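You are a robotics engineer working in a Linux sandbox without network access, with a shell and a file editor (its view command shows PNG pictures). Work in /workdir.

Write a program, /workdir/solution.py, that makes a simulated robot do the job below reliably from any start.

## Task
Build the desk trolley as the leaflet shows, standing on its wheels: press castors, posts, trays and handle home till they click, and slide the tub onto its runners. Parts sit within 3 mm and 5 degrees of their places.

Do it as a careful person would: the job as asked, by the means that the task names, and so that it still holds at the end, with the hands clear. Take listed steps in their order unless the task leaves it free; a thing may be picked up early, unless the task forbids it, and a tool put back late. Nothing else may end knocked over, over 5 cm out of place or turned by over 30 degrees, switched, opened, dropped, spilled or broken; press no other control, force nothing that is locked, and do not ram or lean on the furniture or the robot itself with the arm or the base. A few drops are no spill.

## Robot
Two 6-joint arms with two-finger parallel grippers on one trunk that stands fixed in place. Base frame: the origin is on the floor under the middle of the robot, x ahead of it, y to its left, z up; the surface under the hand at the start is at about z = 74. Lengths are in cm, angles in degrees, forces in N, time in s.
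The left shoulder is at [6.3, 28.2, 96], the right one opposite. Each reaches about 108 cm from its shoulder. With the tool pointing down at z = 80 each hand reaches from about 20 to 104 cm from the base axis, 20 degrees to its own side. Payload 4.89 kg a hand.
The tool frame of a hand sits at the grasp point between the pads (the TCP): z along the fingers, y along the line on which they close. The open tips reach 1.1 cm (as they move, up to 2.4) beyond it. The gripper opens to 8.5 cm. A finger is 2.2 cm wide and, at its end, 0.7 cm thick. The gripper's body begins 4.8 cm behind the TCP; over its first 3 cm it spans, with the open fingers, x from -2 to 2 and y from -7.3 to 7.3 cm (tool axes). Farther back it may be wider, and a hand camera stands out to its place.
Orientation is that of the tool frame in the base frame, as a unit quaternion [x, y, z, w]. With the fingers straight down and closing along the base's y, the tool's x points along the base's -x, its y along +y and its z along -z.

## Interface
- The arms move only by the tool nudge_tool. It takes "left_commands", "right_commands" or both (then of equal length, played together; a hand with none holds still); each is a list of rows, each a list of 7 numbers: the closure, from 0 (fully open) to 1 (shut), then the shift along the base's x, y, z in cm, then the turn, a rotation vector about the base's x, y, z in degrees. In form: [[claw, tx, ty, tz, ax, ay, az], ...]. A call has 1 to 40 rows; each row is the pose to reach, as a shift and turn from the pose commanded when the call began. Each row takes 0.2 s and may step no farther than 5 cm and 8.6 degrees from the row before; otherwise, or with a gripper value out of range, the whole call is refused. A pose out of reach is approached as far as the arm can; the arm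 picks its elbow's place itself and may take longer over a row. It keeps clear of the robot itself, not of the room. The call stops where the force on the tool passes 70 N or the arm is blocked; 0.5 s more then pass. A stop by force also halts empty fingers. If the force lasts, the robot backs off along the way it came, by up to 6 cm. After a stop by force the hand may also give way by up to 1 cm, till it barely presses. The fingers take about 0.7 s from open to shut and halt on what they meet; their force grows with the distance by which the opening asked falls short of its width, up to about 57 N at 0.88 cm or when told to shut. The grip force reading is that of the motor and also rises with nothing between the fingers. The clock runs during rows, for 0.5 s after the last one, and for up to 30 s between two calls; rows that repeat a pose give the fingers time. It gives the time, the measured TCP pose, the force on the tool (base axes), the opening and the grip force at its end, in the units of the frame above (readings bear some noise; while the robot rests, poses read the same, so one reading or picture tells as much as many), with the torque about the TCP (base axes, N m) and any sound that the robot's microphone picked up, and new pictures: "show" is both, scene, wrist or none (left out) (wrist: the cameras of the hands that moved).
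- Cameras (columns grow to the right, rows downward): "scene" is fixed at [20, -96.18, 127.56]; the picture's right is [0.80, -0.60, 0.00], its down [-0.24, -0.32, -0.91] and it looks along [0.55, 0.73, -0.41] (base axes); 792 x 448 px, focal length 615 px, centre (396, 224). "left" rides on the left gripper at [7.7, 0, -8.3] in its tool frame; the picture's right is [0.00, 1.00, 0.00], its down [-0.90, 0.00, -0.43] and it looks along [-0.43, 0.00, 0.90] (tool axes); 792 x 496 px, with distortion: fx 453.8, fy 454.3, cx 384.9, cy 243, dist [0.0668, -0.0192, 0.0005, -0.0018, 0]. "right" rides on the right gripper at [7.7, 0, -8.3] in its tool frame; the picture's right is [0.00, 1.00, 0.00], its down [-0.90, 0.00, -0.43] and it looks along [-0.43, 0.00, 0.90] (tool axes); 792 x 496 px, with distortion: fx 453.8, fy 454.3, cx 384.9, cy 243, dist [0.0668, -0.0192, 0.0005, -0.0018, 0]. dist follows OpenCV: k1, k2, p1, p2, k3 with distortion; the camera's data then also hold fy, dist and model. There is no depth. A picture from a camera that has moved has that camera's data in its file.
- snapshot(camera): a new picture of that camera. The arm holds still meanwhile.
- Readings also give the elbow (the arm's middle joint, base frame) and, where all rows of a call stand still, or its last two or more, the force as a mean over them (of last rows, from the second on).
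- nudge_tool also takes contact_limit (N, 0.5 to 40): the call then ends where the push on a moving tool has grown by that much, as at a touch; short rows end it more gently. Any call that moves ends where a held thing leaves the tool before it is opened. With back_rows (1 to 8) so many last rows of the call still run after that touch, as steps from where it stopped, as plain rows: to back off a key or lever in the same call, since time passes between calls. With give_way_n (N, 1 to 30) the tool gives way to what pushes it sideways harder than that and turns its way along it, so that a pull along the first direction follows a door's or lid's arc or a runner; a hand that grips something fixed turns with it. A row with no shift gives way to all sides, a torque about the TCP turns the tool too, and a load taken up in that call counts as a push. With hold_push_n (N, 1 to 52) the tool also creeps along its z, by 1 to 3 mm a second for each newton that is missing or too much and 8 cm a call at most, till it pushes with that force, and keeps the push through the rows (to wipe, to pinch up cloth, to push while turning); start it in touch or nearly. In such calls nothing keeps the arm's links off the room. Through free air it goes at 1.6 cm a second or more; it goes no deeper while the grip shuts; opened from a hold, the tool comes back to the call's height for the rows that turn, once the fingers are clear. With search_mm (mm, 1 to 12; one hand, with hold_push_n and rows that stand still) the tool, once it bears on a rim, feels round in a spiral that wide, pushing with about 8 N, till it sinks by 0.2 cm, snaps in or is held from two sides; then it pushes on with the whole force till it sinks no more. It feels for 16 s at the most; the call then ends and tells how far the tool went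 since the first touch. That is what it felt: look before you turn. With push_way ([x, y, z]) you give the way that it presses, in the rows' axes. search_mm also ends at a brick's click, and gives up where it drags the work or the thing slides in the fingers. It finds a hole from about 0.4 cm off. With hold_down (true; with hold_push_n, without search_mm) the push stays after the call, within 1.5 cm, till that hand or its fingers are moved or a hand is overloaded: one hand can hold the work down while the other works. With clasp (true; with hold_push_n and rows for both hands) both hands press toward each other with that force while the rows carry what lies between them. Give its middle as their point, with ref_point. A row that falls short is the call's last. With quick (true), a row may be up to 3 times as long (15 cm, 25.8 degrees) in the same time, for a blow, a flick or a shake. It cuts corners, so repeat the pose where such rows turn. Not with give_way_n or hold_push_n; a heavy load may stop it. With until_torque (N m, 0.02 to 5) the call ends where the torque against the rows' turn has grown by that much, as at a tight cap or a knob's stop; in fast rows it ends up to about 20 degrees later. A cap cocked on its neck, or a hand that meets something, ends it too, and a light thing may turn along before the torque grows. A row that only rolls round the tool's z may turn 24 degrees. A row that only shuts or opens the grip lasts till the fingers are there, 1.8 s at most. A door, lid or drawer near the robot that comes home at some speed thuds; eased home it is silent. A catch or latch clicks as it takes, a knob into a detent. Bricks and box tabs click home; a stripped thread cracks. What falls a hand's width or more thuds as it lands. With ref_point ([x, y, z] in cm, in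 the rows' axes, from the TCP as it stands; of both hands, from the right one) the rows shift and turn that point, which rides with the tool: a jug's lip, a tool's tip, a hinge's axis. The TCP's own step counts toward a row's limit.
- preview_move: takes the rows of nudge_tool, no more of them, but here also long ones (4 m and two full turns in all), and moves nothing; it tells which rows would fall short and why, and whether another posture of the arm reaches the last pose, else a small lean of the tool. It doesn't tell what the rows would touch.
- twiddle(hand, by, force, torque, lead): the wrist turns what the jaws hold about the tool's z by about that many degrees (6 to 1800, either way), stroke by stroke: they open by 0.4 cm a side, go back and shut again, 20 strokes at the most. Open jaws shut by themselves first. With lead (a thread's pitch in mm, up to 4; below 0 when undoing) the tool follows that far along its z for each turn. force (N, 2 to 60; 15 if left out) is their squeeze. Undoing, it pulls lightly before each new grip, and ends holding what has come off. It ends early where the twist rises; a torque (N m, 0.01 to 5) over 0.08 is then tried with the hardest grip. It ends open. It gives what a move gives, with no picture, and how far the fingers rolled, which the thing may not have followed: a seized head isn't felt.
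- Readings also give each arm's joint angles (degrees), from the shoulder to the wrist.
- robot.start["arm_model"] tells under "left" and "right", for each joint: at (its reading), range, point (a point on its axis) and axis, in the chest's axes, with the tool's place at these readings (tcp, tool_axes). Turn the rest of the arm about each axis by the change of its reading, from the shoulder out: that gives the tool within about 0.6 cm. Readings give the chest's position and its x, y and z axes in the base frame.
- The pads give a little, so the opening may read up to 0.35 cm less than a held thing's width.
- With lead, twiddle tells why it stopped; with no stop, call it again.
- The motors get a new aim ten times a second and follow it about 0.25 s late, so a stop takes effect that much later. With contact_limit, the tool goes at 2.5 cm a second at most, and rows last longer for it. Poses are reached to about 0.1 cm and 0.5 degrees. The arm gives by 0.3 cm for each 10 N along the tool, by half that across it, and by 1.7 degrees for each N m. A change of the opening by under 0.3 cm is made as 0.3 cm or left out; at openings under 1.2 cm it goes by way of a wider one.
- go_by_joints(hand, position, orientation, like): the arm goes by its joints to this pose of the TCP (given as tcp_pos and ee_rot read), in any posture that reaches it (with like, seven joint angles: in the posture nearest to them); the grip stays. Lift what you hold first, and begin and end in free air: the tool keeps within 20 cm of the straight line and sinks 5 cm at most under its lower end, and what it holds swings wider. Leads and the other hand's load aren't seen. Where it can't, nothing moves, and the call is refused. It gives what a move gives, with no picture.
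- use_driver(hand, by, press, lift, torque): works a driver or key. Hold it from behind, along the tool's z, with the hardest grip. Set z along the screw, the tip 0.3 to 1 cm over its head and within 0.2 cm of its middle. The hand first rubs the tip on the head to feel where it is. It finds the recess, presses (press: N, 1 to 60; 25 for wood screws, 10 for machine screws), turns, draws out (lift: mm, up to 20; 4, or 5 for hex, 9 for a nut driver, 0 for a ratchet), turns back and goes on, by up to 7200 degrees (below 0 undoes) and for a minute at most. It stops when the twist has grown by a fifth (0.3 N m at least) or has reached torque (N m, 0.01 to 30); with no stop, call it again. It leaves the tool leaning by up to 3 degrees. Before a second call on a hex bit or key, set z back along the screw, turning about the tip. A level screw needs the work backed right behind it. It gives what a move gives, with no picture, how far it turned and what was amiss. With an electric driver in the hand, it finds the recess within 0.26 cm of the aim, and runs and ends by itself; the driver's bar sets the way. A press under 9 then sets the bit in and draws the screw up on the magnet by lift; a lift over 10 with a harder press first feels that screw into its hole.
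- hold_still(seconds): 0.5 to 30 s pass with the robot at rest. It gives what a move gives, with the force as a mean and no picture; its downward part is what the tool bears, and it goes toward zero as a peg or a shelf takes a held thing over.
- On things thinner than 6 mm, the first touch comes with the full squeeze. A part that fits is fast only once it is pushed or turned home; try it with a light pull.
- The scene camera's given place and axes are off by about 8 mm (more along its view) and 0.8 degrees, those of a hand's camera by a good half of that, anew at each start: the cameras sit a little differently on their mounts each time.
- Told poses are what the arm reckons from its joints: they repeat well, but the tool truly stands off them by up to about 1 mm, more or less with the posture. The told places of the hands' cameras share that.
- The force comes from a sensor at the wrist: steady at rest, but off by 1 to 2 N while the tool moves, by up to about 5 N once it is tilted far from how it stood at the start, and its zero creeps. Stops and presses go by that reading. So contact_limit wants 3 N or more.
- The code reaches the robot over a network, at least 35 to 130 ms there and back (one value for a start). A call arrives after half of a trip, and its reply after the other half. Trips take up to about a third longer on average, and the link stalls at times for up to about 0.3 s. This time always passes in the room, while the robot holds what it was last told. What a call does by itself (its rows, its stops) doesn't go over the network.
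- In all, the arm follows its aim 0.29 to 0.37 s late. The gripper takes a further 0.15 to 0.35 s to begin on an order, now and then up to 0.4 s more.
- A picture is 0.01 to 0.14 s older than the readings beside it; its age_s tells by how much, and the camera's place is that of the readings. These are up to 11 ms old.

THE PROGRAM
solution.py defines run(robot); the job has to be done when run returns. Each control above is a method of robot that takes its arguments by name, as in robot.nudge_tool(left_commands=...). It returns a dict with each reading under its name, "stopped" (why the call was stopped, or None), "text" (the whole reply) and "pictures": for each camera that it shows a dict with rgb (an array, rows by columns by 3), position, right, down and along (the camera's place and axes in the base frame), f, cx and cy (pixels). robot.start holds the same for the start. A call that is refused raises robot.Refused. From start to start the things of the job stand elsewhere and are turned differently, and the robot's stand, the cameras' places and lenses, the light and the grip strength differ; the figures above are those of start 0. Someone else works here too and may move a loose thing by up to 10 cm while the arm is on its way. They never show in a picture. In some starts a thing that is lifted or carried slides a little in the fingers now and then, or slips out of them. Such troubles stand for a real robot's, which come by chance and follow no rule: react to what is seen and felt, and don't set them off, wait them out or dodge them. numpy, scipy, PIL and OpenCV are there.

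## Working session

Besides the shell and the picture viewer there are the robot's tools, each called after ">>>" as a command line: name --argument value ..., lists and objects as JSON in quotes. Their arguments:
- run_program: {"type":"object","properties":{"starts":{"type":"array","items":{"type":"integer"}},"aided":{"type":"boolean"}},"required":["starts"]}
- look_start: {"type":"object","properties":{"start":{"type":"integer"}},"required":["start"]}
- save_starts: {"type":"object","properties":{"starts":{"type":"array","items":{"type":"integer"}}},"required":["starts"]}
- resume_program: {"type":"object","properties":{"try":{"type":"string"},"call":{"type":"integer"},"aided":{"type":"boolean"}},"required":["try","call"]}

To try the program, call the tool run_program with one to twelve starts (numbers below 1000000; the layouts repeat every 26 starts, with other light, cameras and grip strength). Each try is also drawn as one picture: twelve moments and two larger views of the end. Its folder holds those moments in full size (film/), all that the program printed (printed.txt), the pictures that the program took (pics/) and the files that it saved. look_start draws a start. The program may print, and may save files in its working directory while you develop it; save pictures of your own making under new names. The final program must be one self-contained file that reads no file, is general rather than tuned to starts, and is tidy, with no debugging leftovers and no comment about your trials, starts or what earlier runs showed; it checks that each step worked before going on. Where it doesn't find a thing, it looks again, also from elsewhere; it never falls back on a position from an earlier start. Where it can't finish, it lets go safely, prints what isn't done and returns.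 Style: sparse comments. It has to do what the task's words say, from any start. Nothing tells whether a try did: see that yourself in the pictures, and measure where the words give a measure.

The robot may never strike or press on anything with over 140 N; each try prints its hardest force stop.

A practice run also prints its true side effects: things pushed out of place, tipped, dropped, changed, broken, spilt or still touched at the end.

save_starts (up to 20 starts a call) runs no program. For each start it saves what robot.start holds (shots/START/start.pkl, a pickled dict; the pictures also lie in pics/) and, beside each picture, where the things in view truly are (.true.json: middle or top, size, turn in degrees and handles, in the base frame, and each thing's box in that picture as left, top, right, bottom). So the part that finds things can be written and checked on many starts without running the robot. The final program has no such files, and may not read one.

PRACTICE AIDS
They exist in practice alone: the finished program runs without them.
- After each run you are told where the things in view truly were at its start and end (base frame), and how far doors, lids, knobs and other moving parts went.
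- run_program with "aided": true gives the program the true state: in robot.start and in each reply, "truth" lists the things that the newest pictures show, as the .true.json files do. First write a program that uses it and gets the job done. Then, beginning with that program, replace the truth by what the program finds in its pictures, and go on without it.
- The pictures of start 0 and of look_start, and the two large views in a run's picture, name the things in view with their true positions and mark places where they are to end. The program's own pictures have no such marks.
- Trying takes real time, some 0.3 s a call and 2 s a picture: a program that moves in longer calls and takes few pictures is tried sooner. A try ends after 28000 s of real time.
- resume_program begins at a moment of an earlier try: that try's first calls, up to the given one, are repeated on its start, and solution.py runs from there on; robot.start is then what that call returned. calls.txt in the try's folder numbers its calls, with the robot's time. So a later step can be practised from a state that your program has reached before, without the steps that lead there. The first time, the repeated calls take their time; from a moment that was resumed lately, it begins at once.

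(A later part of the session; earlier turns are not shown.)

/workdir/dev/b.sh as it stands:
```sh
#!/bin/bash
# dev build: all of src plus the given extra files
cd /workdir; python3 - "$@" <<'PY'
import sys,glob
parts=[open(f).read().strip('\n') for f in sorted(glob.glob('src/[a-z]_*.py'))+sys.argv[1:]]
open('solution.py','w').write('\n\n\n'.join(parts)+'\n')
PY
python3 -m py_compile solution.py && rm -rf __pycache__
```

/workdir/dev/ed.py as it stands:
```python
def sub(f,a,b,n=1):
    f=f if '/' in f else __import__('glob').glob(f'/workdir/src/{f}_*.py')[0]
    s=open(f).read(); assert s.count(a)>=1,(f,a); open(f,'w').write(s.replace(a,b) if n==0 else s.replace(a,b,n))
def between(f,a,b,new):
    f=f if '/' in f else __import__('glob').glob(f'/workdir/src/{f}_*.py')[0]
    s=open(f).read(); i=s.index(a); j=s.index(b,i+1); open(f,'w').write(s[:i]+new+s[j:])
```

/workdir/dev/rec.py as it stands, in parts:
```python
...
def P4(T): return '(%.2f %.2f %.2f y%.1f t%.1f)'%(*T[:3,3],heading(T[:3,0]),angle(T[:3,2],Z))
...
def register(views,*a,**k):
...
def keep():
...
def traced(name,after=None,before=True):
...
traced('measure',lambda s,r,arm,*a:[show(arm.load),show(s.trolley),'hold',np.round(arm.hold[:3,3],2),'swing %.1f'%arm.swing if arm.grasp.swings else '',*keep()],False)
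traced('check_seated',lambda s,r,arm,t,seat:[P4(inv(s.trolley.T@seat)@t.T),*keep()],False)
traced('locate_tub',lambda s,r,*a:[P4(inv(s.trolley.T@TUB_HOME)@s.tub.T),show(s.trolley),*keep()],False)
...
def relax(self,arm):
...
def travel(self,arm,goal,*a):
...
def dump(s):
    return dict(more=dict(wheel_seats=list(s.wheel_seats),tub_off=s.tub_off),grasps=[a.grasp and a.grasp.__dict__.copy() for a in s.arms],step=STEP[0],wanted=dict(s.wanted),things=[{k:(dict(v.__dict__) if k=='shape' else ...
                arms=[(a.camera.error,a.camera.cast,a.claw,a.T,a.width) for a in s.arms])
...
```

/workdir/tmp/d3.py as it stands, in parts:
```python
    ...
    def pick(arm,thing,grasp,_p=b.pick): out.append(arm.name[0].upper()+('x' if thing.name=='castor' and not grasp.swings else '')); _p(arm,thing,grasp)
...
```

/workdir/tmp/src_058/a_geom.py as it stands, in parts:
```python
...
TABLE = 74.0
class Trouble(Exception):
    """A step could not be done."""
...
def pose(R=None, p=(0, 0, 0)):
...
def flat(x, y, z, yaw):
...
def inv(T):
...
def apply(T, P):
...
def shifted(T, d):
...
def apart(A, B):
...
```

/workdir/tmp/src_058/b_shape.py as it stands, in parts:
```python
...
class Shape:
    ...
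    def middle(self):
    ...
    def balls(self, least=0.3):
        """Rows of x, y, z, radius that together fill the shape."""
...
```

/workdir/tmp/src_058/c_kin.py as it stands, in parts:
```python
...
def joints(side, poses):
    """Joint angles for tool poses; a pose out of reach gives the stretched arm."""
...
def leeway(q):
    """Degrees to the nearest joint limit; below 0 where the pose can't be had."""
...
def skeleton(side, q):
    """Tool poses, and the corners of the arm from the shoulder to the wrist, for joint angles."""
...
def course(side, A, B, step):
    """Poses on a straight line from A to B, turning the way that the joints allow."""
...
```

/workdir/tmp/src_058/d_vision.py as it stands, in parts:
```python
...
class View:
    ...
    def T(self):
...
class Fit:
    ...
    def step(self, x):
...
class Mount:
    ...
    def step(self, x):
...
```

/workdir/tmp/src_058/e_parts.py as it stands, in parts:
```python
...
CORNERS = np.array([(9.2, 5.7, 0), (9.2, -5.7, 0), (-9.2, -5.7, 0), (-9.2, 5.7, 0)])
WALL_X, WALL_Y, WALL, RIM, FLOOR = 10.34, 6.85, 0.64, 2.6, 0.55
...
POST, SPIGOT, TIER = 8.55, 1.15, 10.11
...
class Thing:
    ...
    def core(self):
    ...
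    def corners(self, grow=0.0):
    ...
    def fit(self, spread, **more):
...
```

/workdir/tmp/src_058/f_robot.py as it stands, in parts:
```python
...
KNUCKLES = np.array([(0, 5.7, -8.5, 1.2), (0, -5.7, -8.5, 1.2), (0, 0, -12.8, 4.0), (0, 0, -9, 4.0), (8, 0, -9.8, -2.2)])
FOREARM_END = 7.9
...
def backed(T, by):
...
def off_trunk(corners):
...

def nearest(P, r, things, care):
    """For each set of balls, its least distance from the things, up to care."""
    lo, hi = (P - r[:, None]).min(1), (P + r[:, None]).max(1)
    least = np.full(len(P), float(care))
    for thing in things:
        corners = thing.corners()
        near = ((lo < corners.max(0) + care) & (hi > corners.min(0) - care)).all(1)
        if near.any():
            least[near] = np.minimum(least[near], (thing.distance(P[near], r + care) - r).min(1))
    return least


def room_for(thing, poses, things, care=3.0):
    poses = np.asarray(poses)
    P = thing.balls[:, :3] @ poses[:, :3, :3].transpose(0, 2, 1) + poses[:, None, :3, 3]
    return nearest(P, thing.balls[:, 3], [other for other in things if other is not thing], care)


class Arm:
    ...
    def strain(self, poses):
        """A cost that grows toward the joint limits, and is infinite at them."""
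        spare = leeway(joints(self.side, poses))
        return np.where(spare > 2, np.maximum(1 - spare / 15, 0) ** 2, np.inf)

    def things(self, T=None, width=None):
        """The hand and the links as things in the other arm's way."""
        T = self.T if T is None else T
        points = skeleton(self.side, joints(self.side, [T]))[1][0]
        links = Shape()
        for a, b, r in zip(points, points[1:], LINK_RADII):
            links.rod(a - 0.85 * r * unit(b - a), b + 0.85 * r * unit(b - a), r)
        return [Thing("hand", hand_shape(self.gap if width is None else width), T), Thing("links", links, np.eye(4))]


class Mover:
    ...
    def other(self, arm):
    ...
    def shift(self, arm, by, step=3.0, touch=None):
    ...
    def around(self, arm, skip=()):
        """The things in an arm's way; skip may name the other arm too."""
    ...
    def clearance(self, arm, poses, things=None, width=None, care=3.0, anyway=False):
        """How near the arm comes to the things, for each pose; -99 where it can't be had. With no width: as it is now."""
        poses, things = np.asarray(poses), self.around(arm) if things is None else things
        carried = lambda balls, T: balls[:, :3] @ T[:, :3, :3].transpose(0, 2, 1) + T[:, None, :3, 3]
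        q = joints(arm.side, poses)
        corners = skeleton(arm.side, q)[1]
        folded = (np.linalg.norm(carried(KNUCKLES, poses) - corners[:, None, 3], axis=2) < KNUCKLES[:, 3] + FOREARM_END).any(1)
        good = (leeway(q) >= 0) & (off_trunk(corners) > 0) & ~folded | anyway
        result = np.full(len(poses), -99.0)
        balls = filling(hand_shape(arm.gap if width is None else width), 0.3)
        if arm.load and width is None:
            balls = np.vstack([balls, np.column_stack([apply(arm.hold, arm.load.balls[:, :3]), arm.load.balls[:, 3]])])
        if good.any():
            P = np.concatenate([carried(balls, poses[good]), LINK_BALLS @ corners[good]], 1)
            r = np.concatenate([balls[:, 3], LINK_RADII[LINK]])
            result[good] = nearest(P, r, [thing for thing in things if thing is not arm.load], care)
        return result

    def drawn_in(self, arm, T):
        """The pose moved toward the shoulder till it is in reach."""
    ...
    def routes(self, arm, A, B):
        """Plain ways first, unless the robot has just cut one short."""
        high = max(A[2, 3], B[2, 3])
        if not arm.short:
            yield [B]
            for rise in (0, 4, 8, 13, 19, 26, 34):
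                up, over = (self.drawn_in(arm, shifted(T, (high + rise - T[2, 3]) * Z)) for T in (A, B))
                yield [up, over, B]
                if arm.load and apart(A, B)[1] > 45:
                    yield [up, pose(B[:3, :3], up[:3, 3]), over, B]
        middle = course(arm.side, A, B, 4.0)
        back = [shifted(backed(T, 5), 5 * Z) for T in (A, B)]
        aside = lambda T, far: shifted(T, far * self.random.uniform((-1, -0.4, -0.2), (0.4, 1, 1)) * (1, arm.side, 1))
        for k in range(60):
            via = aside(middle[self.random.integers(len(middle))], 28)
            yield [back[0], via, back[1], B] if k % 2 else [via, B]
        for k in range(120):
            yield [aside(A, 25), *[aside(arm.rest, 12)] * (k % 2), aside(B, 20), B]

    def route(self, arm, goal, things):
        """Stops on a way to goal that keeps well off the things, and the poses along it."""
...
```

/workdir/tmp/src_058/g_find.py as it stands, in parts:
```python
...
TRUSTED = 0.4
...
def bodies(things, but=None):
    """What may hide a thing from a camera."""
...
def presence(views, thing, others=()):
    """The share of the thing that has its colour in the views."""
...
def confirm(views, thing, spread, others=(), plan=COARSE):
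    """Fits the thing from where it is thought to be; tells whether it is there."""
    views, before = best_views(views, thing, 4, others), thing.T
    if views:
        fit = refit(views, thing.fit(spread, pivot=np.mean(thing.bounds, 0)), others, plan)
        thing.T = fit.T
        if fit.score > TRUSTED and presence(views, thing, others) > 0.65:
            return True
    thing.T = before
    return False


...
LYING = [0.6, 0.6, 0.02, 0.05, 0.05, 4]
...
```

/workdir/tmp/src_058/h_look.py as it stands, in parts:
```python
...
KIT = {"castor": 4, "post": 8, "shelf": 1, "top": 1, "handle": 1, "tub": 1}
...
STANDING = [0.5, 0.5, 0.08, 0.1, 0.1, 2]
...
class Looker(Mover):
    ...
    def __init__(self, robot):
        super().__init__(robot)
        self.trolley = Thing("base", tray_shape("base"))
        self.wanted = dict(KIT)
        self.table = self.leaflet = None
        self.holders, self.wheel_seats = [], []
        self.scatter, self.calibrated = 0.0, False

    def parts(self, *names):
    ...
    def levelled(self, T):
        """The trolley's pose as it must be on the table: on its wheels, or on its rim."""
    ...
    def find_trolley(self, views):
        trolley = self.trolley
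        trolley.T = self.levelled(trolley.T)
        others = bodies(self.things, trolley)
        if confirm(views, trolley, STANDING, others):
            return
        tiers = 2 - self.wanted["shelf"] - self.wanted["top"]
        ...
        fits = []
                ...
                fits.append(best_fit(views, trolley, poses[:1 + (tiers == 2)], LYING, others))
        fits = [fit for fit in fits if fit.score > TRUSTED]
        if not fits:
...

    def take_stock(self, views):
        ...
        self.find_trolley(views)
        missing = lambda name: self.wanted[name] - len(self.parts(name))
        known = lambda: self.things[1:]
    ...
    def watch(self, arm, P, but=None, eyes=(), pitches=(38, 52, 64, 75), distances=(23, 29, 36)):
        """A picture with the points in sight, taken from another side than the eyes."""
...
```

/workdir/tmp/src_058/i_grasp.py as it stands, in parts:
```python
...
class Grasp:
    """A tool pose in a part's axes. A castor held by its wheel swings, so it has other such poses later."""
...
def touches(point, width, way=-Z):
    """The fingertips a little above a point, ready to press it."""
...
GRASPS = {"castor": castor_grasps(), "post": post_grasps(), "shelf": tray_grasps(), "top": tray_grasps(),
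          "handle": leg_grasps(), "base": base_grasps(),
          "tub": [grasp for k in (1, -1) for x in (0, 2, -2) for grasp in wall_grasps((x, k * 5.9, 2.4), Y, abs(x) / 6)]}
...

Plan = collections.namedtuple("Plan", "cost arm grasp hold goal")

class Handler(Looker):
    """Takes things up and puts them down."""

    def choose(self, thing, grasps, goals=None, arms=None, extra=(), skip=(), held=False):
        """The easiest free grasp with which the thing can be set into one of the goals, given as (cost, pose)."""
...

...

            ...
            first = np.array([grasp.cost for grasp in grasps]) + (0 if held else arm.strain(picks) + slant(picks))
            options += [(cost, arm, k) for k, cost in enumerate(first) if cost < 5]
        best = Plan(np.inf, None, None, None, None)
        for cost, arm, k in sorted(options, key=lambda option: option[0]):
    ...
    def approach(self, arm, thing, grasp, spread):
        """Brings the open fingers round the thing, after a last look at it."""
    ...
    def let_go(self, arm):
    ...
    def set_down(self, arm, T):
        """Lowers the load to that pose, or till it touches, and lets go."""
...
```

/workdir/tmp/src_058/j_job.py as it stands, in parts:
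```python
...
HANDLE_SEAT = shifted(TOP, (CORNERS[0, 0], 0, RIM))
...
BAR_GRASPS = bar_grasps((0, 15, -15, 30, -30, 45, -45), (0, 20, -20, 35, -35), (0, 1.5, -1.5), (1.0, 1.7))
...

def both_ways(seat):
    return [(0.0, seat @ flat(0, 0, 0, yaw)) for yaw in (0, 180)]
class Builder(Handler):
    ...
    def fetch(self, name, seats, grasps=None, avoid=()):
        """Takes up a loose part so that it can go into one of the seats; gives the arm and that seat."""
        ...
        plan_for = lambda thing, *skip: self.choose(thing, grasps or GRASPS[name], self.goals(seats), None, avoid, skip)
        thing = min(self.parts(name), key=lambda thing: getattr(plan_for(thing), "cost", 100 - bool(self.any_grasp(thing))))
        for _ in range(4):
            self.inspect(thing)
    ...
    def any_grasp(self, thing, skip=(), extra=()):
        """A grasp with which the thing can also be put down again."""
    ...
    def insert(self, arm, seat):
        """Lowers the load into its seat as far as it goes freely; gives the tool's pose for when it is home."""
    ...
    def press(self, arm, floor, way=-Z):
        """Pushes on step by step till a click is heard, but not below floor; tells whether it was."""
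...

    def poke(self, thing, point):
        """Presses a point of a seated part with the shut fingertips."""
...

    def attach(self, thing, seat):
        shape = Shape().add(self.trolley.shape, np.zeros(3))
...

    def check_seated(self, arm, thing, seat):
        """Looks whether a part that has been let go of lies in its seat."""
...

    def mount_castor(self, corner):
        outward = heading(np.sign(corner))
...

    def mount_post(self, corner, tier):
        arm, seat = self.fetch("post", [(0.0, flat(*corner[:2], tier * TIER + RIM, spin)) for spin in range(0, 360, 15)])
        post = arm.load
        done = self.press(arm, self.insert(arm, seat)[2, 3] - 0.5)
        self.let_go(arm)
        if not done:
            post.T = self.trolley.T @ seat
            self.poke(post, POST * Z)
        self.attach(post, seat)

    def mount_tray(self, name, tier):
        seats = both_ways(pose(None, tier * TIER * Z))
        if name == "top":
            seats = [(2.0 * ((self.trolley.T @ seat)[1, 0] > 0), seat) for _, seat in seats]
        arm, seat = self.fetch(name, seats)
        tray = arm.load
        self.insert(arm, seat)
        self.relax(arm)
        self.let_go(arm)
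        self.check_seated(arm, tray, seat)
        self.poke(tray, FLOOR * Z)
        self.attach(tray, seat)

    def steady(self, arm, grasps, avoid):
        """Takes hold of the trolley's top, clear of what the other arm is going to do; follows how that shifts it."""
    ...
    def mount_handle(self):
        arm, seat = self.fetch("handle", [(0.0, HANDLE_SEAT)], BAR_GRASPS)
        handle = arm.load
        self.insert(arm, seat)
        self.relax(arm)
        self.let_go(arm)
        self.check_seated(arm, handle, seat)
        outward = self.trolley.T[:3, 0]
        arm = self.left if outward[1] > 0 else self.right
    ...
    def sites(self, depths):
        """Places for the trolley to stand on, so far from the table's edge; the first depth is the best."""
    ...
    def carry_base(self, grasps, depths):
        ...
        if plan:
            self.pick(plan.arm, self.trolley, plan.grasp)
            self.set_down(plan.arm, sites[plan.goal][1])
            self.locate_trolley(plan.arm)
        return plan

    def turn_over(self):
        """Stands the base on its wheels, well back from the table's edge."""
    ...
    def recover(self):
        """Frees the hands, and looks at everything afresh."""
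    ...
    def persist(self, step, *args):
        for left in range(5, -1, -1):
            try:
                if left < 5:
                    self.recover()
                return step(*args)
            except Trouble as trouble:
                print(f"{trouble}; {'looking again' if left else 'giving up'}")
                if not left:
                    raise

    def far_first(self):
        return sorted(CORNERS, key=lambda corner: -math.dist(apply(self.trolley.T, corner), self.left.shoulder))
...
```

```bash
cd /workdir; PYTHONPATH=dev python3 - <<'E'
from ed import *
# A: room to the robot itself
sub('f','''def nearest(P, r''','''def carried(points, poses):
    return points[:, :3] @ poses[:, :3, :3].transpose(0, 2, 1) + poses[:, None, :3, 3]


def off_itself(poses, corners):
    """How far the wrist keeps from the trunk, and the hand from its own forearm."""
    fold = np.linalg.norm(carried(KNUCKLES, poses) - corners[:, None, 3], axis=2) - KNUCKLES[:, 3] - FOREARM_END
    return np.minimum(fold.min(1), off_trunk(corners))


def nearest(P, r''')
sub('f','''    poses = np.asarray(poses)
    P = thing.balls[:, :3] @ poses[:, :3, :3].transpose(0, 2, 1) + poses[:, None, :3, 3]
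    return nearest(P, thing.balls[:, 3], [other for other in things if other is not thing], care)
''','''    others = [other for other in things if other is not thing]
    return nearest(carried(thing.balls, np.asarray(poses)), thing.balls[:, 3], others, care)
''')
between('f','        """A cost that grows toward the joint limits','    def things(self','''        """A cost that grows toward the arm's limits, and is infinite at them."""
        q = joints(self.side, poses)
        spare = np.minimum(leeway(q), 6 * off_itself(np.asarray(poses), skeleton(self.side, q)[1]))
        return np.where(spare > 2, np.maximum(1 - spare / 15, 0) ** 2, np.inf)

''')
sub('f','''        carried = lambda balls, T: balls[:, :3] @ T[:, :3, :3].transpose(0, 2, 1) + T[:, None, :3, 3]
''','')
sub('f','''        folded = (np.linalg.norm(carried(KNUCKLES, poses) - corners[:, None, 3], axis=2) < KNUCKLES[:, 3] + FOREARM_END).any(1)
        good = (leeway(q) >= 0) & (off_trunk(corners) > 0) & ~folded | anyway
''','''        good = (leeway(q) >= 0) & (off_itself(poses, corners) > 0) | anyway
''')
# F: low routes
between('f','        """Plain ways first','        middle = course(','''        """Plain and low ways first, unless the robot has just cut one short."""
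        raised = lambda T, z: self.drawn_in(arm, shifted(T, (z - T[2, 3]) * Z))
        if not arm.short:
            yield [B]
            for high in max(A[2, 3], B[2, 3]) + np.array([0, 4, 8, 13, 19, 26, 34]):
                up, over = raised(A, high), raised(B, high)
                for low in np.arange(A[2, 3], min(high - 2, A[2, 3] + 13), 4) if arm.load else ():
                    yield [raised(A, low), over, B]
                yield [up, over, B]
                if arm.load and apart(A, B)[1] > 45:
                    yield [up, pose(B[:3, :3], up[:3, 3]), over, B]
''')
# B
sub('g','presence(views, thing, others) > 0.65:\n            return True','presence(views, thing, others) > max(1.05 - fit.score, 0.35):\n            return True')
# jitter
sub('i','''            options += [(cost, arm, k) for k, cost in enumerate(first) if cost < 5]''','''            whim = self.whim * self.random.random(len(grasps))
            options += [(cost + whim[k], arm, k) for k, cost in enumerate(first) if cost < 5]''')
sub('i','''    """Takes things up and puts them down."""
''','''    """Takes things up and puts them down. With whim, it doesn't stick to the easiest grasp."""

    whim = 0.0
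''')
sub('j','''            try:
                if left < 5:
                    self.recover()
                return step(*args)
            except Trouble as trouble:
                print(f"{trouble}; {'looking again' if left else 'giving up'}")
                if not left:
                    raise
''','''            self.whim = max(tries - 1, 0)
            try:
                if tries:
                    self.recover()
                return step(*args)
            except Trouble as trouble:
                print(trouble)
        raise Trouble("giving up")
''')
sub('j','for left in range(5, -1, -1):','for tries in range(7):')
# C: parts in their seats
sub('h','''        self.scatter, self.calibrated = 0.0, False
''','''        self.scatter, self.calibrated, self.rolled = 0.0, False, False
''')
between('h','        fits = [fit for fit in fits if fit.score > TRUSTED]','        missing = lambda','''        lying = [thing for thing in self.parts("shelf", "top", "tub") if thing.middle[2] < TABLE + 4]
        fits = [fit for fit in fits if fit.score > TRUSTED and room_for(trolley, [fit.T], lying)[0] > -0.9]
        if not fits:
            raise Trouble("the trolley is not in view")
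        trolley.T = max(fits, key=lambda fit: fit.score - apart(fit.T, trolley.T)[0] / 100).T
        self.rolled |= self.upright

    def take_stock(self, views):
        """Checks the things that are known against the views, and seeks the parts that are missing."""
        there = lambda thing: thing.name != "castor" and confirm(views, thing, LYING, bodies(self.things, thing))
        stood, riders = self.trolley.T, []
        for thing in self.holders + self.parts():
            if not there(thing):
                self.things.remove(thing)
                riders += [thing] * bool(room_for(thing, [thing.T], [self.trolley])[0] < 0)
        self.holders = [thing for thing in self.holders if thing in self.things]
        self.find_trolley(views)
        for thing in riders:
            thing.T = self.trolley.T @ inv(stood) @ thing.T
            if thing.name in KIT and there(thing):
                self.things.append(thing)
''')
sub('j','''def both_ways(seat):''','''def grasps_away_from(seat):
    """By the walls of the tray that has this seat at a corner."""
    return [Grasp(shifted(grasp.T, (seat[2, 3] - RIM) * Z), WALL, grasp.opening, grasp.cost)
            for grasp in GRASPS["shelf"] if math.dist(grasp.T[:2, 3], seat[:2, 3]) > 12]


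def both_ways(seat):''')
between('j','    def poke(self','    def attach(','''    def poke(self, thing, point, holds=None):
        """Presses a point of a seated part with the shut fingertips; with holds, the other hand steadies the trolley."""
        plan = self.choose(thing, touches(point, 0.0))
        if not plan:
            raise Trouble(f"the {thing.name} can't be reached to press it")
        arm, place = plan.arm, inv(self.trolley.T) @ thing.T
        if holds:
            avoid = [part for by in (0, 6) for part in arm.things(backed(thing.T @ plan.grasp.T, by), 0.0)]
            with contextlib.suppress(Trouble):
                self.steady(self.other(arm), holds, avoid)
            thing.T = self.trolley.T @ place
        self.approach(arm, thing, plan.grasp, [0.2, 0.2, 0.05, 0.1, 0.1, 1])
        self.unloaded, self.snapped = arm.force, False
        done = self.press(arm, arm.T[2, 3] - 1.6)
        self.shift(arm, 6 * Z)
        if self.other(arm).grasp:
            self.let_go(self.other(arm))
        if not done:
            raise Trouble(f"the {thing.name} didn't click home")

''')
between('j','    def check_seated(','    def mount_castor(','''    def seated(self, name, seats):
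        """The part that lies loose in one of the seats, and that seat."""
        marks = {"handle": CORNERS[:2] * Y, "post": [0 * Z, 4 * Z]}.get(name, CORNERS)
        for thing, (_, seat) in itertools.product(self.parts(name), seats):
            if np.linalg.norm(apply(thing.T, marks) - apply(self.trolley.T @ seat, marks), axis=1).max() < 1.15:
                return thing, seat

    def lay_in(self, name, seats, grasps=None):
        """Lays a part into one of the seats, and looks whether it lies there."""
        arm, seat = self.fetch(name, seats, grasps)
        thing = arm.load
        self.insert(arm, seat)
        self.relax(arm)
        self.let_go(arm)
        P = apply(thing.T, thing.core[::1 + len(thing.core) // 12])
        views = [self.watch(self.other(arm), P, thing)]
        views.append(self.watch(arm, P, thing, [views[0].eye]))
        self.trolley.T = self.levelled(self.trolley.T)
        fits = register(views, [thing.fit([0.3, 0.3, 0.3, 4, 4, 2]), self.trolley.fit(STANDING)])
        thing.T, self.trolley.T = (fit.T for fit in fits)
        if min(fit.score for fit in fits) < TRUSTED or not self.seated(name, seats):
            raise Trouble(f"the {name} doesn't lie in its seat")
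        return thing, seat

''')
between('j','    def mount_post(','    def steady(','''    def mount_post(self, corner, tier):
        """A trolley that has rolled may have a wheel turned inward, and tips under the push unless it is held."""
        seats = [(0.0, flat(*corner[:2], tier * TIER + RIM, spin)) for spin in range(0, 360, 15)]
        post, seat = self.seated("post", seats) or (None, None)
        done = False
        if not post:
            arm, seat = self.fetch("post", seats)
            post, goal = arm.load, self.insert(arm, seat)
            done = self.snapped or not self.rolled and self.press(arm, goal[2, 3] - 0.5)
            self.let_go(arm)
            post.T = self.trolley.T @ seat
        if not done:
            self.poke(post, POST * Z, grasps_away_from(seat))
        self.attach(post, seat)

    def mount_tray(self, name, tier):
        seats = both_ways(pose(None, tier * TIER * Z))
        if name == "top":
            seats = [(2.0 * ((self.trolley.T @ seat)[1, 0] > 0), seat) for _, seat in seats]
        tray, seat = self.seated(name, seats) or self.lay_in(name, seats)
        self.poke(tray, FLOOR * Z)
        self.attach(tray, seat)

''')
sub('j','''        arm, seat = self.fetch("handle", [(0.0, HANDLE_SEAT)], BAR_GRASPS)
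        handle = arm.load
        self.insert(arm, seat)
        self.relax(arm)
        self.let_go(arm)
        self.check_seated(arm, handle, seat)
''','''        seats = [(0.0, HANDLE_SEAT)]
        handle, seat = self.seated("handle", seats) or self.lay_in("handle", seats, BAR_GRASPS)
''')
sub('j','''        thing = min(self.parts(name), key=lambda thing: getattr(plan_for(thing), "cost", 100 - bool(self.any_grasp(thing))))
''','''        effort = lambda thing: (plan_for(thing) or Plan(100 - bool(self.any_grasp(thing)))).cost
        thing = min(self.parts(name), key=lambda thing: effort(thing) + math.dist(thing.middle, self.trolley.middle) / 40)
''')
sub('i','''Plan = collections.namedtuple("Plan", "cost arm grasp hold goal")''','''Plan = collections.namedtuple("Plan", "cost arm grasp hold goal", defaults=[None] * 4)''')
sub('i','Plan(np.inf, None, None, None, None)','Plan(np.inf)')
# D
sub('j','''            self.pick(plan.arm, self.trolley, plan.grasp)
            self.set_down(plan.arm, sites[plan.goal][1])
''','''            self.pick(plan.arm, self.trolley, plan.grasp)
            inland = shifted(plan.arm.aim, (9, 0, 5))
            if not self.upright and self.route(plan.arm, inland, self.around(plan.arm))[0]:
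                self.travel(plan.arm, inland)
            self.set_down(plan.arm, sites[plan.goal][1])
''')
sub('/workdir/dev/rec.py',"traced('check_seated',lambda s,r,arm,t,seat:[P4(inv(s.trolley.T@seat)@t.T),*keep()],False)","traced('lay_in',lambda s,r,*a:[P4(inv(s.trolley.T@r[1])@r[0].T),*keep()],False)")
sub('/workdir/dev/rec.py',"tub_off=s.tub_off)","tub_off=s.tub_off,rolled=s.rolled)")
E
cat tmp/d3.py
```

```text
from dry import *
import traceback
def go(n):
    b=dry(builder(n,None)); out=[]; t0=time.process_time()
    def pick(arm,thing,grasp,_p=b.pick): out.append(arm.name[0].upper()+('x' if thing.name=='castor' and not grasp.swings else '')); _p(arm,thing,grasp)
    b.pick=pick
    for nm,tag in (('make_room','+room'),('drag','+drag'),('put_aside','+put'),('hand_over','+pass'),('clear_away','+clr')):
        def w(*a,_f=getattr(b,nm),_t=tag,**k): out.append(_t+(':'+a[0].name[:3] if _t=='+clr' else '')); return _f(*a,**k)
        setattr(b,nm,w)
    def travel(arm,goal,*a,_t=b.travel):
        A=arm.aim
        try: _t(arm,goal,*a)
        except Trouble: out.append(f'\n   travel {arm.name} {arm.load and arm.load.name} {P4(A)} -> {P4(goal)} {b.clearance(arm,[A,goal]).round(2)} q {joints(arm.side,[A,goal]).round(0).tolist()} other {P4(b.other(arm).T)}\n'); raise
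    b.travel=travel
    def persist(step,*a):
        if step.__name__=='<lambda>': return
        t=time.process_time(); out.append(' '+step.__name__.replace('mount_','')[:2])
        if os.environ.get('QUICK') and step.__name__=='mount_post': b.attach(b.parts('post')[0],flat(*a[0][:2],a[1]*TIER+RIM,0)); out.pop(); return
        try: step(*a)
        except Trouble as e:
            out.append(f'[!{e}]'); cv2.imwrite(f'/workdir/tmp/fail_{n}.png',__import__('plan').plan_img(b,label=n))
            for arm in b.arms: arm.grasp=arm.load=None
            raise
        if time.process_time()-t>6: out.append('(%.0fs)'%(time.process_time()-t))
        if step.__name__=='turn_over': out.append('<%.0f,%.0f,%.0f>'%(b.trolley.T[0,3]-b.table.edge,b.trolley.T[1,3],heading(b.trolley.T[:3,0])))
    b.persist=persist; b.calibrate=lambda: None
    try: b.build(); b.withdraw()
    except Trouble: pass
    except Exception: out.append(traceback.format_exc()[-500:])
    print(n,''.join(out),b.robot.calls,'%.0fs'%(time.process_time()-t0),flush=True)
if __name__=='__main__':
    import multiprocessing as mp
    mp.Pool(2).map(go,sys.argv[1:] or sorted([f[:-4] for f in os.listdir('states')],key=int),1)
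```

```bash
cd /workdir; PYTHONPATH=dev python3 - <<'E'
from ed import *
sub('j','''            post, goal = arm.load, self.insert(arm, seat)
            done = self.snapped or not self.rolled and self.press(arm, goal[2, 3] - 0.5)
''','''            post, goal = arm.load, self.insert(arm, seat)
            done = self.press(arm, np.inf if self.rolled else goal[2, 3] - 0.5)
''')
E
dev/b.sh dev/rec.py; cat tmp/dry.py | head -60; cd tmp; (time OMP_NUM_THREADS=1 python3 d3.py) > d3.out 2>&1; cat d3.out
```

```text
"""Planning-only robot: moves as told, sees everything as believed."""
from pv import *
import pv, time
G=pv.__dict__
class Fake:
    Refused=KeyError
    def __init__(s,b): s.b=b; s.calls=0; s.rows=0; s.st={a.name:[a.T.copy(),a.width] for a in b.arms}
    def reply(s):
        r=dict(text='heard: snap',stopped=None); s.calls+=1
        for h,(T,w) in s.st.items():
            r[h+'_ee_rot']=Rotation.from_matrix(T[:3,:3]).as_quat(); r[h+'_tcp_pos']=T[:3,3]; r[h+'_ft_force']=[0,0,0]; r[h+'_grip_width']=w
        return r
    def hold_still(s,**k): return s.reply()
    def nudge_tool(s,**k):
        for a in s.b.arms:
            if a.name+'_commands' in k:
                rows=np.array(k[a.name+'_commands']); row=rows[-1]; T=s.st[a.name][0]; s.rows+=len(rows)
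                assert np.linalg.norm(np.diff(np.vstack([np.zeros(7),rows]),axis=0)[:,1:4],axis=1).max()<5
                s.st[a.name]=[pose(Rotation.from_rotvec(np.radians(row[4:])).as_matrix()@T[:3,:3],T[:3,3]+row[1:4]),a.grasp.width if a.grasp and row[0]==1 else 8.5*(1-row[0])]
        return s.reply()
class V:
    def __init__(s,arm): s.eye=(arm.T@LENS)[:3,3]; s.camera=arm.camera
def fake_adjust(views,fits,*a,**k):
    for f in fits: f.score=1
    return fits[0]
G['confirm']=lambda *a,**k: True
G['adjust']=fake_adjust
G["fit_loose"]=lambda views,thing,*a: fake_adjust(views,[thing.fit(LOOSE)])
Mover.look=lambda s,arm: V(arm)
def dry(b): b.robot=Fake(b); return b
G['refit']=lambda views,fit,*a,**k: fake_adjust(views,[fit])
G['register']=lambda views,fits,*a,**k: (fake_adjust(views,fits),fits)[1]
Looker.inspect_castors=lambda *a: None
Builder.enter=lambda s,arm,seat,out: s.slide(arm,s.tool_for(arm,seat))
def _ft(self,views): self.trolley.T=self.levelled(self.trolley.T)
Looker.find_trolley=_ft
1  caR caR caR caR tu+clr:hanR+put+dragLL<19,-11,-90> poR~~~^^
  File "/workdir/src/j_job.py", line 503, in build
    self.persist(self.mount_post, corner, tier)
    ~~~~~~~~~~~~^^^^^^^^^^^^^^^^^^^^^^^^^^^^^^^
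  File "/workdir/tmp/d3.py", line 19, in persist
    try: step(*a)
         ~~~~^^^^
  File "/workdir/src/j_job.py", line 240, in mount_post
    done = self.press(arm, np.inf if self.rolled else goal[2, 3] - 0.5)
                                     ^^^^^^^^^^^
AttributeError: 'Builder' object has no attribute 'rolled'. Did you mean: 'trolley'?
 183 6s
0  caR caR caR caR tu+dragLL<19,-12,90> poR~~~^^
  File "/workdir/src/j_job.py", line 503, in build
    self.persist(self.mount_post, corner, tier)
    ~~~~~~~~~~~~^^^^^^^^^^^^^^^^^^^^^^^^^^^^^^^
  File "/workdir/tmp/d3.py", line 19, in persist
    try: step(*a)
         ~~~~^^^^
  File "/workdir/src/j_job.py", line 240, in mount_post
    done = self.press(arm, np.inf if self.rolled else goal[2, 3] - 0.5)
                                     ^^^^^^^^^^^
AttributeError: 'Builder' object has no attribute 'rolled'. Did you mean: 'trolley'?
 163 8s
3  caR caR caR caR tu+clr:hanR+put+dragLL<19,-6,90> poR~~~^^
  File "/workdir/src/j_job.py", line 503, in build
    self.persist(self.mount_post, corner, tier)
    ~~~~~~~~~~~~^^^^^^^^^^^^^^^^^^^^^^^^^^^^^^^
  File "/workdir/tmp/d3.py", line 19, in persist
    try: step(*a)
         ~~~~^^^^
  File "/workdir/src/j_job.py", line 240, in mount_post
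    done = self.press(arm, np.inf if self.rolled else goal[2, 3] - 0.5)
                                     ^^^^^^^^^^^
AttributeError: 'Builder' object has no attribute 'rolled'. Did you mean: 'trolley'?
 182 9s
2  caR caR caR caRx+putR tu+dragLR<19,-23,90> poR~~~^^
  File "/workdir/src/j_job.py", line 503, in build
    self.persist(self.mount_post, corner, tier)
    ~~~~~~~~~~~~^^^^^^^^^^^^^^^^^^^^^^^^^^^^^^^
  File "/workdir/tmp/d3.py", line 19, in persist
    try: step(*a)
         ~~~~^^^^
  File "/workdir/src/j_job.py", line 240, in mount_post
    done = self.press(arm, np.inf if self.rolled else goal[2, 3] - 0.5)
                                     ^^^^^^^^^^^
AttributeError: 'Builder' object has no attribute 'rolled'. Did you mean: 'trolley'?
 187 11s
5  caR caR caR caR tu+clr:hanL+put+dragLL<19,-7,90> poR~~~^^
  File "/workdir/src/j_job.py", line 503, in build
    self.persist(self.mount_post, corner, tier)
    ~~~~~~~~~~~~^^^^^^^^^^^^^^^^^^^^^^^^^^^^^^^
  File "/workdir/tmp/d3.py", line 19, in persist
    try: step(*a)
         ~~~~^^^^
  File "/workdir/src/j_job.py", line 240, in mount_post
    done = self.press(arm, np.inf if self.rolled else goal[2, 3] - 0.5)
                                     ^^^^^^^^^^^
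AttributeError: 'Builder' object has no attribute 'rolled'. Did you mean: 'trolley'?
 181 7s
4  caR caL caL caR tu+dragLL(8s)<19,-2,90> poL~~~^^
  File "/workdir/src/j_job.py", line 503, in build
    self.persist(self.mount_post, corner, tier)
    ~~~~~~~~~~~~^^^^^^^^^^^^^^^^^^^^^^^^^^^^^^^
  File "/workdir/tmp/d3.py", line 19, in persist
    try: step(*a)
         ~~~~^^^^
  File "/workdir/src/j_job.py", line 240, in mount_post
    done = self.press(arm, np.inf if self.rolled else goal[2, 3] - 0.5)
                                     ^^^^^^^^^^^
AttributeError: 'Builder' object has no attribute 'rolled'. Did you mean: 'trolley'?
 163 10s
6  caR caR caR ca+room+dragR tu+clr:hanL+put+dragLL<19,-8,-90> poR~~~^^
  File "/workdir/src/j_job.py", line 503, in build
    self.persist(self.mount_post, corner, tier)
    ~~~~~~~~~~~~^^^^^^^^^^^^^^^^^^^^^^^^^^^^^^^
  File "/workdir/tmp/d3.py", line 19, in persist
    try: step(*a)
         ~~~~^^^^
  File "/workdir/src/j_job.py", line 240, in mount_post
    done = self.press(arm, np.inf if self.rolled else goal[2, 3] - 0.5)
                                     ^^^^^^^^^^^
AttributeError: 'Builder' object has no attribute 'rolled'. Did you mean: 'trolley'?
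 201 8s
8  caR caR caR ca+room+dragR tu+dragLR<19,-21,90> poR~~~^^
  File "/workdir/src/j_job.py", line 503, in build
    self.persist(self.mount_post, corner, tier)
    ~~~~~~~~~~~~^^^^^^^^^^^^^^^^^^^^^^^^^^^^^^^
  File "/workdir/tmp/d3.py", line 19, in persist
    try: step(*a)
         ~~~~^^^^
  File "/workdir/src/j_job.py", line 240, in mount_post
    done = self.press(arm, np.inf if self.rolled else goal[2, 3] - 0.5)
                                     ^^^^^^^^^^^
AttributeError: 'Builder' object has no attribute 'rolled'. Did you mean: 'trolley'?
 188 14s
7  caR caR caLx+putRx(6s) ca+room+dragLx tu+dragLL<19,-6,90> poR~~~^^
  File "/workdir/src/j_job.py", line 503, in build
    self.persist(self.mount_post, corner, tier)
    ~~~~~~~~~~~~^^^^^^^^^^^^^^^^^^^^^^^^^^^^^^^
  File "/workdir/tmp/d3.py", line 19, in persist
    try: step(*a)
         ~~~~^^^^
  File "/workdir/src/j_job.py", line 240, in mount_post
    done = self.press(arm, np.inf if self.rolled else goal[2, 3] - 0.5)
                                     ^^^^^^^^^^^
AttributeError: 'Builder' object has no attribute 'rolled'. Did you mean: 'trolley'?
 197 25s
9  caL caL caL caRx+putRx(7s) tu+clr:hanL+put+dragLL<19,-6,90> poL~~~^^
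  File "/workdir/src/j_job.py", line 503, in build
    self.persist(self.mount_post, corner, tier)
    ~~~~~~~~~~~~^^^^^^^^^^^^^^^^^^^^^^^^^^^^^^^
  File "/workdir/tmp/d3.py", line 19, in persist
    try: step(*a)
         ~~~~^^^^
  File "/workdir/src/j_job.py", line 240, in mount_post
    done = self.press(arm, np.inf if self.rolled else goal[2, 3] - 0.5)
                                     ^^^^^^^^^^^
AttributeError: 'Builder' object has no attribute 'rolled'. Did you mean: 'trolley'?
 201 20s
10  caR caR caR ca+room+dragRx tu+dragLL<19,-5,90> poR~~~^^
  File "/workdir/src/j_job.py", line 503, in build
    self.persist(self.mount_post, corner, tier)
    ~~~~~~~~~~~~^^^^^^^^^^^^^^^^^^^^^^^^^^^^^^^
  File "/workdir/tmp/d3.py", line 19, in persist
    try: step(*a)
         ~~~~^^^^
  File "/workdir/src/j_job.py", line 240, in mount_post
    done = self.press(arm, np.inf if self.rolled else goal[2, 3] - 0.5)
                                     ^^^^^^^^^^^
AttributeError: 'Builder' object has no attribute 'rolled'. Did you mean: 'trolley'?
 189 15s
11  caR caR caR caR tu+clr:hanL+put+dragLL<19,-6,90> poR~~~^^
  File "/workdir/src/j_job.py", line 503, in build
    self.persist(self.mount_post, corner, tier)
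    ~~~~~~~~~~~~^^^^^^^^^^^^^^^^^^^^^^^^^^^^^^^
  File "/workdir/tmp/d3.py", line 19, in persist
    try: step(*a)
         ~~~~^^^^
  File "/workdir/src/j_job.py", line 240, in mount_post
    done = self.press(arm, np.inf if self.rolled else goal[2, 3] - 0.5)
                                     ^^^^^^^^^^^
AttributeError: 'Builder' object has no attribute 'rolled'. Did you mean: 'trolley'?
 181 6s
12  caR caR caR caR tu+dragLL(7s)<19,-7,90> poR~~~^^
  File "/workdir/src/j_job.py", line 503, in build
    self.persist(self.mount_post, corner, tier)
    ~~~~~~~~~~~~^^^^^^^^^^^^^^^^^^^^^^^^^^^^^^^
  File "/workdir/tmp/d3.py", line 19, in persist
    try: step(*a)
         ~~~~^^^^
  File "/workdir/src/j_job.py", line 240, in mount_post
    done = self.press(arm, np.inf if self.rolled else goal[2, 3] - 0.5)
                                     ^^^^^^^^^^^
AttributeError: 'Builder' object has no attribute 'rolled'. Did you mean: 'trolley'?
 168 10s
13  caR caR caR caR tu+dragLR<19,-17,90> poR~~~^^
  File "/workdir/src/j_job.py", line 503, in build
    self.persist(self.mount_post, corner, tier)
    ~~~~~~~~~~~~^^^^^^^^^^^^^^^^^^^^^^^^^^^^^^^
  File "/workdir/tmp/d3.py", line 19, in persist
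    try: step(*a)
         ~~~~^^^^
  File "/workdir/src/j_job.py", line 240, in mount_post
    done = self.press(arm, np.inf if self.rolled else goal[2, 3] - 0.5)
                                     ^^^^^^^^^^^
AttributeError: 'Builder' object has no attribute 'rolled'. Did you mean: 'trolley'?
 166 7s
15  caR caR caR caLx tu+clr:hanL+put+dragLL<19,-11,90> poR~~~^^
  File "/workdir/src/j_job.py", line 503, in build
    self.persist(self.mount_post, corner, tier)
    ~~~~~~~~~~~~^^^^^^^^^^^^^^^^^^^^^^^^^^^^^^^
  File "/workdir/tmp/d3.py", line 19, in persist
    try: step(*a)
         ~~~~^^^^
  File "/workdir/src/j_job.py", line 240, in mount_post
    done = self.press(arm, np.inf if self.rolled else goal[2, 3] - 0.5)
                                     ^^^^^^^^^^^
AttributeError: 'Builder' object has no attribute 'rolled'. Did you mean: 'trolley'?
 188 11s
14  caR caR caRx ca+room+dragRx tu+clr:hanR+put+dragLL<19,-15,-90> poR~~~^^
  File "/workdir/src/j_job.py", line 503, in build
    self.persist(self.mount_post, corner, tier)
    ~~~~~~~~~~~~^^^^^^^^^^^^^^^^^^^^^^^^^^^^^^^
  File "/workdir/tmp/d3.py", line 19, in persist
    try: step(*a)
         ~~~~^^^^
  File "/workdir/src/j_job.py", line 240, in mount_post
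    done = self.press(arm, np.inf if self.rolled else goal[2, 3] - 0.5)
                                     ^^^^^^^^^^^
AttributeError: 'Builder' object has no attribute 'rolled'. Did you mean: 'trolley'?
 199 17s
16  caR caR caR caR tu+dragLL<19,-12,90> poR~~~^^
  File "/workdir/src/j_job.py", line 503, in build
    self.persist(self.mount_post, corner, tier)
    ~~~~~~~~~~~~^^^^^^^^^^^^^^^^^^^^^^^^^^^^^^^
  File "/workdir/tmp/d3.py", line 19, in persist
    try: step(*a)
         ~~~~^^^^
  File "/workdir/src/j_job.py", line 240, in mount_post
    done = self.press(arm, np.inf if self.rolled else goal[2, 3] - 0.5)
                                     ^^^^^^^^^^^
AttributeError: 'Builder' object has no attribute 'rolled'. Did you mean: 'trolley'?
 166 7s
17  caR caR caR caRx tu+clr:hanL+put+dragLL<19,-2,90> poR~~~^^
  File "/workdir/src/j_job.py", line 503, in build
    self.persist(self.mount_post, corner, tier)
    ~~~~~~~~~~~~^^^^^^^^^^^^^^^^^^^^^^^^^^^^^^^
  File "/workdir/tmp/d3.py", line 19, in persist
    try: step(*a)
         ~~~~^^^^
  File "/workdir/src/j_job.py", line 240, in mount_post
    done = self.press(arm, np.inf if self.rolled else goal[2, 3] - 0.5)
                                     ^^^^^^^^^^^
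AttributeError: 'Builder' object has no attribute 'rolled'. Did you mean: 'trolley'?
 174 9s
18  caR caR caR caR tu+clr:hanR+put+dragLL<19,-12,90> poR~~~^^
  File "/workdir/src/j_job.py", line 503, in build
    self.persist(self.mount_post, corner, tier)
    ~~~~~~~~~~~~^^^^^^^^^^^^^^^^^^^^^^^^^^^^^^^
  File "/workdir/tmp/d3.py", line 19, in persist
    try: step(*a)
         ~~~~^^^^
  File "/workdir/src/j_job.py", line 240, in mount_post
    done = self.press(arm, np.inf if self.rolled else goal[2, 3] - 0.5)
                                     ^^^^^^^^^^^
AttributeError: 'Builder' object has no attribute 'rolled'. Did you mean: 'trolley'?
 184 8s
20  caR caR caR caR tu+dragLL<19,-12,90> poR~~~^^
  File "/workdir/src/j_job.py", line 503, in build
    self.persist(self.mount_post, corner, tier)
    ~~~~~~~~~~~~^^^^^^^^^^^^^^^^^^^^^^^^^^^^^^^
  File "/workdir/tmp/d3.py", line 19, in persist
    try: step(*a)
         ~~~~^^^^
  File "/workdir/src/j_job.py", line 240, in mount_post
    done = self.press(arm, np.inf if self.rolled else goal[2, 3] - 0.5)
                                     ^^^^^^^^^^^
AttributeError: 'Builder' object has no attribute 'rolled'. Did you mean: 'trolley'?
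 164 7s
19  caR caR caR ca+room+clr:tubR+putRx tu+dragLL<19,-11,90> poR~~~^^
  File "/workdir/src/j_job.py", line 503, in build
    self.persist(self.mount_post, corner, tier)
    ~~~~~~~~~~~~^^^^^^^^^^^^^^^^^^^^^^^^^^^^^^^
  File "/workdir/tmp/d3.py", line 19, in persist
    try: step(*a)
         ~~~~^^^^
  File "/workdir/src/j_job.py", line 240, in mount_post
    done = self.press(arm, np.inf if self.rolled else goal[2, 3] - 0.5)
                                     ^^^^^^^^^^^
AttributeError: 'Builder' object has no attribute 'rolled'. Did you mean: 'trolley'?
 175 17s
21  caR caR caR caR tu+clr:hanL+put+dragLR<19,-21,90> poR~~~^^
  File "/workdir/src/j_job.py", line 503, in build
    self.persist(self.mount_post, corner, tier)
    ~~~~~~~~~~~~^^^^^^^^^^^^^^^^^^^^^^^^^^^^^^^
  File "/workdir/tmp/d3.py", line 19, in persist
    try: step(*a)
         ~~~~^^^^
  File "/workdir/src/j_job.py", line 240, in mount_post
    done = self.press(arm, np.inf if self.rolled else goal[2, 3] - 0.5)
                                     ^^^^^^^^^^^
AttributeError: 'Builder' object has no attribute 'rolled'. Did you mean: 'trolley'?
 179 11s
23  caR caR caR caR tu+clr:hanR+put+dragLR<19,-21,90> poR~~~^^
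  File "/workdir/src/j_job.py", line 503, in build
    self.persist(self.mount_post, corner, tier)
    ~~~~~~~~~~~~^^^^^^^^^^^^^^^^^^^^^^^^^^^^^^^
  File "/workdir/tmp/d3.py", line 19, in persist
    try: step(*a)
         ~~~~^^^^
  File "/workdir/src/j_job.py", line 240, in mount_post
    done = self.press(arm, np.inf if self.rolled else goal[2, 3] - 0.5)
                                     ^^^^^^^^^^^
AttributeError: 'Builder' object has no attribute 'rolled'. Did you mean: 'trolley'?
 186 6s
22  caR caR caR caR tu+dragLL<19,-17,90> poR~~~^^
  File "/workdir/src/j_job.py", line 503, in build
    self.persist(self.mount_post, corner, tier)
    ~~~~~~~~~~~~^^^^^^^^^^^^^^^^^^^^^^^^^^^^^^^
  File "/workdir/tmp/d3.py", line 19, in persist
    try: step(*a)
         ~~~~^^^^
  File "/workdir/src/j_job.py", line 240, in mount_post
    done = self.press(arm, np.inf if self.rolled else goal[2, 3] - 0.5)
                                     ^^^^^^^^^^^
AttributeError: 'Builder' object has no attribute 'rolled'. Did you mean: 'trolley'?
 159 10s
25  caR caR caR caR tu+clr:hanL+put+dragLR<19,-16,90> poR~~~^^
  File "/workdir/src/j_job.py", line 503, in build
    self.persist(self.mount_post, corner, tier)
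    ~~~~~~~~~~~~^^^^^^^^^^^^^^^^^^^^^^^^^^^^^^^
  File "/workdir/tmp/d3.py", line 19, in persist
    try: step(*a)
         ~~~~^^^^
  File "/workdir/src/j_job.py", line 240, in mount_post
    done = self.press(arm, np.inf if self.rolled else goal[2, 3] - 0.5)
                                     ^^^^^^^^^^^
AttributeError: 'Builder' object has no attribute 'rolled'. Did you mean: 'trolley'?
 182 7s
24  caR(8s) caRx caLx+putL(8s) caR tu+dragLL<19,1,90> poL~~~^^
  File "/workdir/src/j_job.py", line 503, in build
    self.persist(self.mount_post, corner, tier)
    ~~~~~~~~~~~~^^^^^^^^^^^^^^^^^^^^^^^^^^^^^^^
  File "/workdir/tmp/d3.py", line 19, in persist
    try: step(*a)
         ~~~~^^^^
  File "/workdir/src/j_job.py", line 240, in mount_post
    done = self.press(arm, np.inf if self.rolled else goal[2, 3] - 0.5)
                                     ^^^^^^^^^^^
AttributeError: 'Builder' object has no attribute 'rolled'. Did you mean: 'trolley'?
 177 26s

real	2m36.832s
user	4m51.006s
sys	0m0.653s
```

```bash
cd /workdir/tmp; echo "Builder.rolled=bool(os.environ.get('ROLLED'))" >> dry.py; sed -i 's/traceback.format_exc()\[-500:\]/traceback.format_exc()[-200:]/' d3.py; (time OMP_NUM_THREADS=1 python3 d3.py) > d3.out 2>&1; sed 's/ ca/ c/g; s/ po/ /g' d3.out | cut -c1-260 | head -50
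```

```text
0  cR cR cR cR tu+dragLL<19,-12,90> R L L L trL R L L L trR haR haR pu 440 21s
1  cR cR cR cR tu+clr:hanR+put+dragLL<19,-11,-90> R L L L trL R L L L trR haL+pass haR pu 470 21s
2  cR cR cR cRx+putR tu+dragLR<19,-23,90> R R R L trL R R R L trR haR haR pu 473 28s
3  cR cR cR cR tu+clr:hanR+put+dragLL(6s)<19,-6,90> R L L L trL R L L L trR haR+pass haR pu 483 29s
5  cR cR cR cR tu+clr:hanL+put+dragLL<19,-7,90> R L L L trL R L L L trR haL+pass haR pu 472 24s
4  cR cL cL cR tu+dragLL(9s)<19,-2,90> L L L L trL L L L L trR haL haR(7s) pu 452 31s
6  cR cR cR c+room+dragR tu+clr:hanL+put+dragLL<19,-8,-90> R L L L trL R L L L trR haL+pass haR pu 497 27s
7  cR cR(7s) cLx+putRx(11s) c+room+dragLx(8s) tu+dragLL<19,-6,90> R L L L trL R L L L trR haL+pass haR pu 493 57s
8  cR cR cR c+room+dragR tu+dragLR<19,-21,90> R R R L trL R R R L trR haR haR pu 474 38s
10  cR cR cR c+room+dragRx(6s) tu+dragLL<19,-5,90> R L L L trL R L L L trR haL haR pu 462 34s
9  cL cL cL cRx+putRx(11s) tu+clr:hanL+put+dragLL(6s)<19,-6,90> L L L R trL L L L L trR haL+pass haR pu 495 46s
11  cR cR cR cR tu+clr:hanL+put+dragLL<19,-6,90> R L L L trL R L L L trR haL+pass haR pu 467 24s
12  cR cR cR cR tu+dragLL(8s)<19,-7,90> R L L L trL R L L L trR haR haR pu 448 31s
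13  cR cR cR cR tu+dragLR<19,-17,90> R R L L trL R R R L trR haR(6s) haR(6s) pu 450 32s
14  cR cR cRx c+room+dragRx(7s) tu+clr:hanR+put+dragLL<19,-15,-90> R R L L trL R R R L trR haL+pass haR pu 490 41s
15  cR cR cR cLx tu+clr:hanL+put+dragLL(7s)<19,-11,90> R L L L trL R L L L trR haL+pass haR pu 484 33s
16  cR cR cR cR tu+dragLL(6s)<19,-12,90> R L L L trL R L L L trR haL haR pu 451 26s
17  cR cR cR cRx tu+clr:hanL+put+dragLL<19,-2,90> R L L L trL L L L L trR haL+pass haR pu 463 27s
18  cR cR cR cR tu+clr:hanR+put+dragLL<19,-12,90> R L L L trL R L L L trR haR+pass(7s) haR pu 489 32s
19  cR cR cR c+room+clr:tubR+putRx tu+dragLL<19,-11,90> R L L L trL R L L L trR haL+pass haR pu 474 37s
20  cR cR cR cR tu+dragLL<19,-12,90> R L L L trL R L L R trR haL+pass haR pu 455 27s
21  cR cR cR cR tu+clr:hanL+put+dragLR<19,-21,90> R R R L trR R R R L trR haL+pass haR(7s) pu 476 33s
22  cR cR cR cR tu+dragLL(7s)<19,-17,90> R L L L trL R L L L trR haL haR pu 444 29s
23  cR cR cR cR tu+clr:hanR+put+dragLR<19,-21,90> R R R L trL R R R L trR haR+pass+pass(9s) haR pu 502 30s
25  cR cR cR cR tu+clr:hanL+put+dragLR<19,-16,90> R R L L trL R L L L trR haL+pass haR(6s) pu 475 27s
24  cR(10s) cRx(9s) cLx+putL(14s) cR tu+dragLL<19,1,90> L L L L trL L L L L trR haL haR pu 469 54s

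real	7m20.363s
user	13m55.366s
sys	0m4.115s
```

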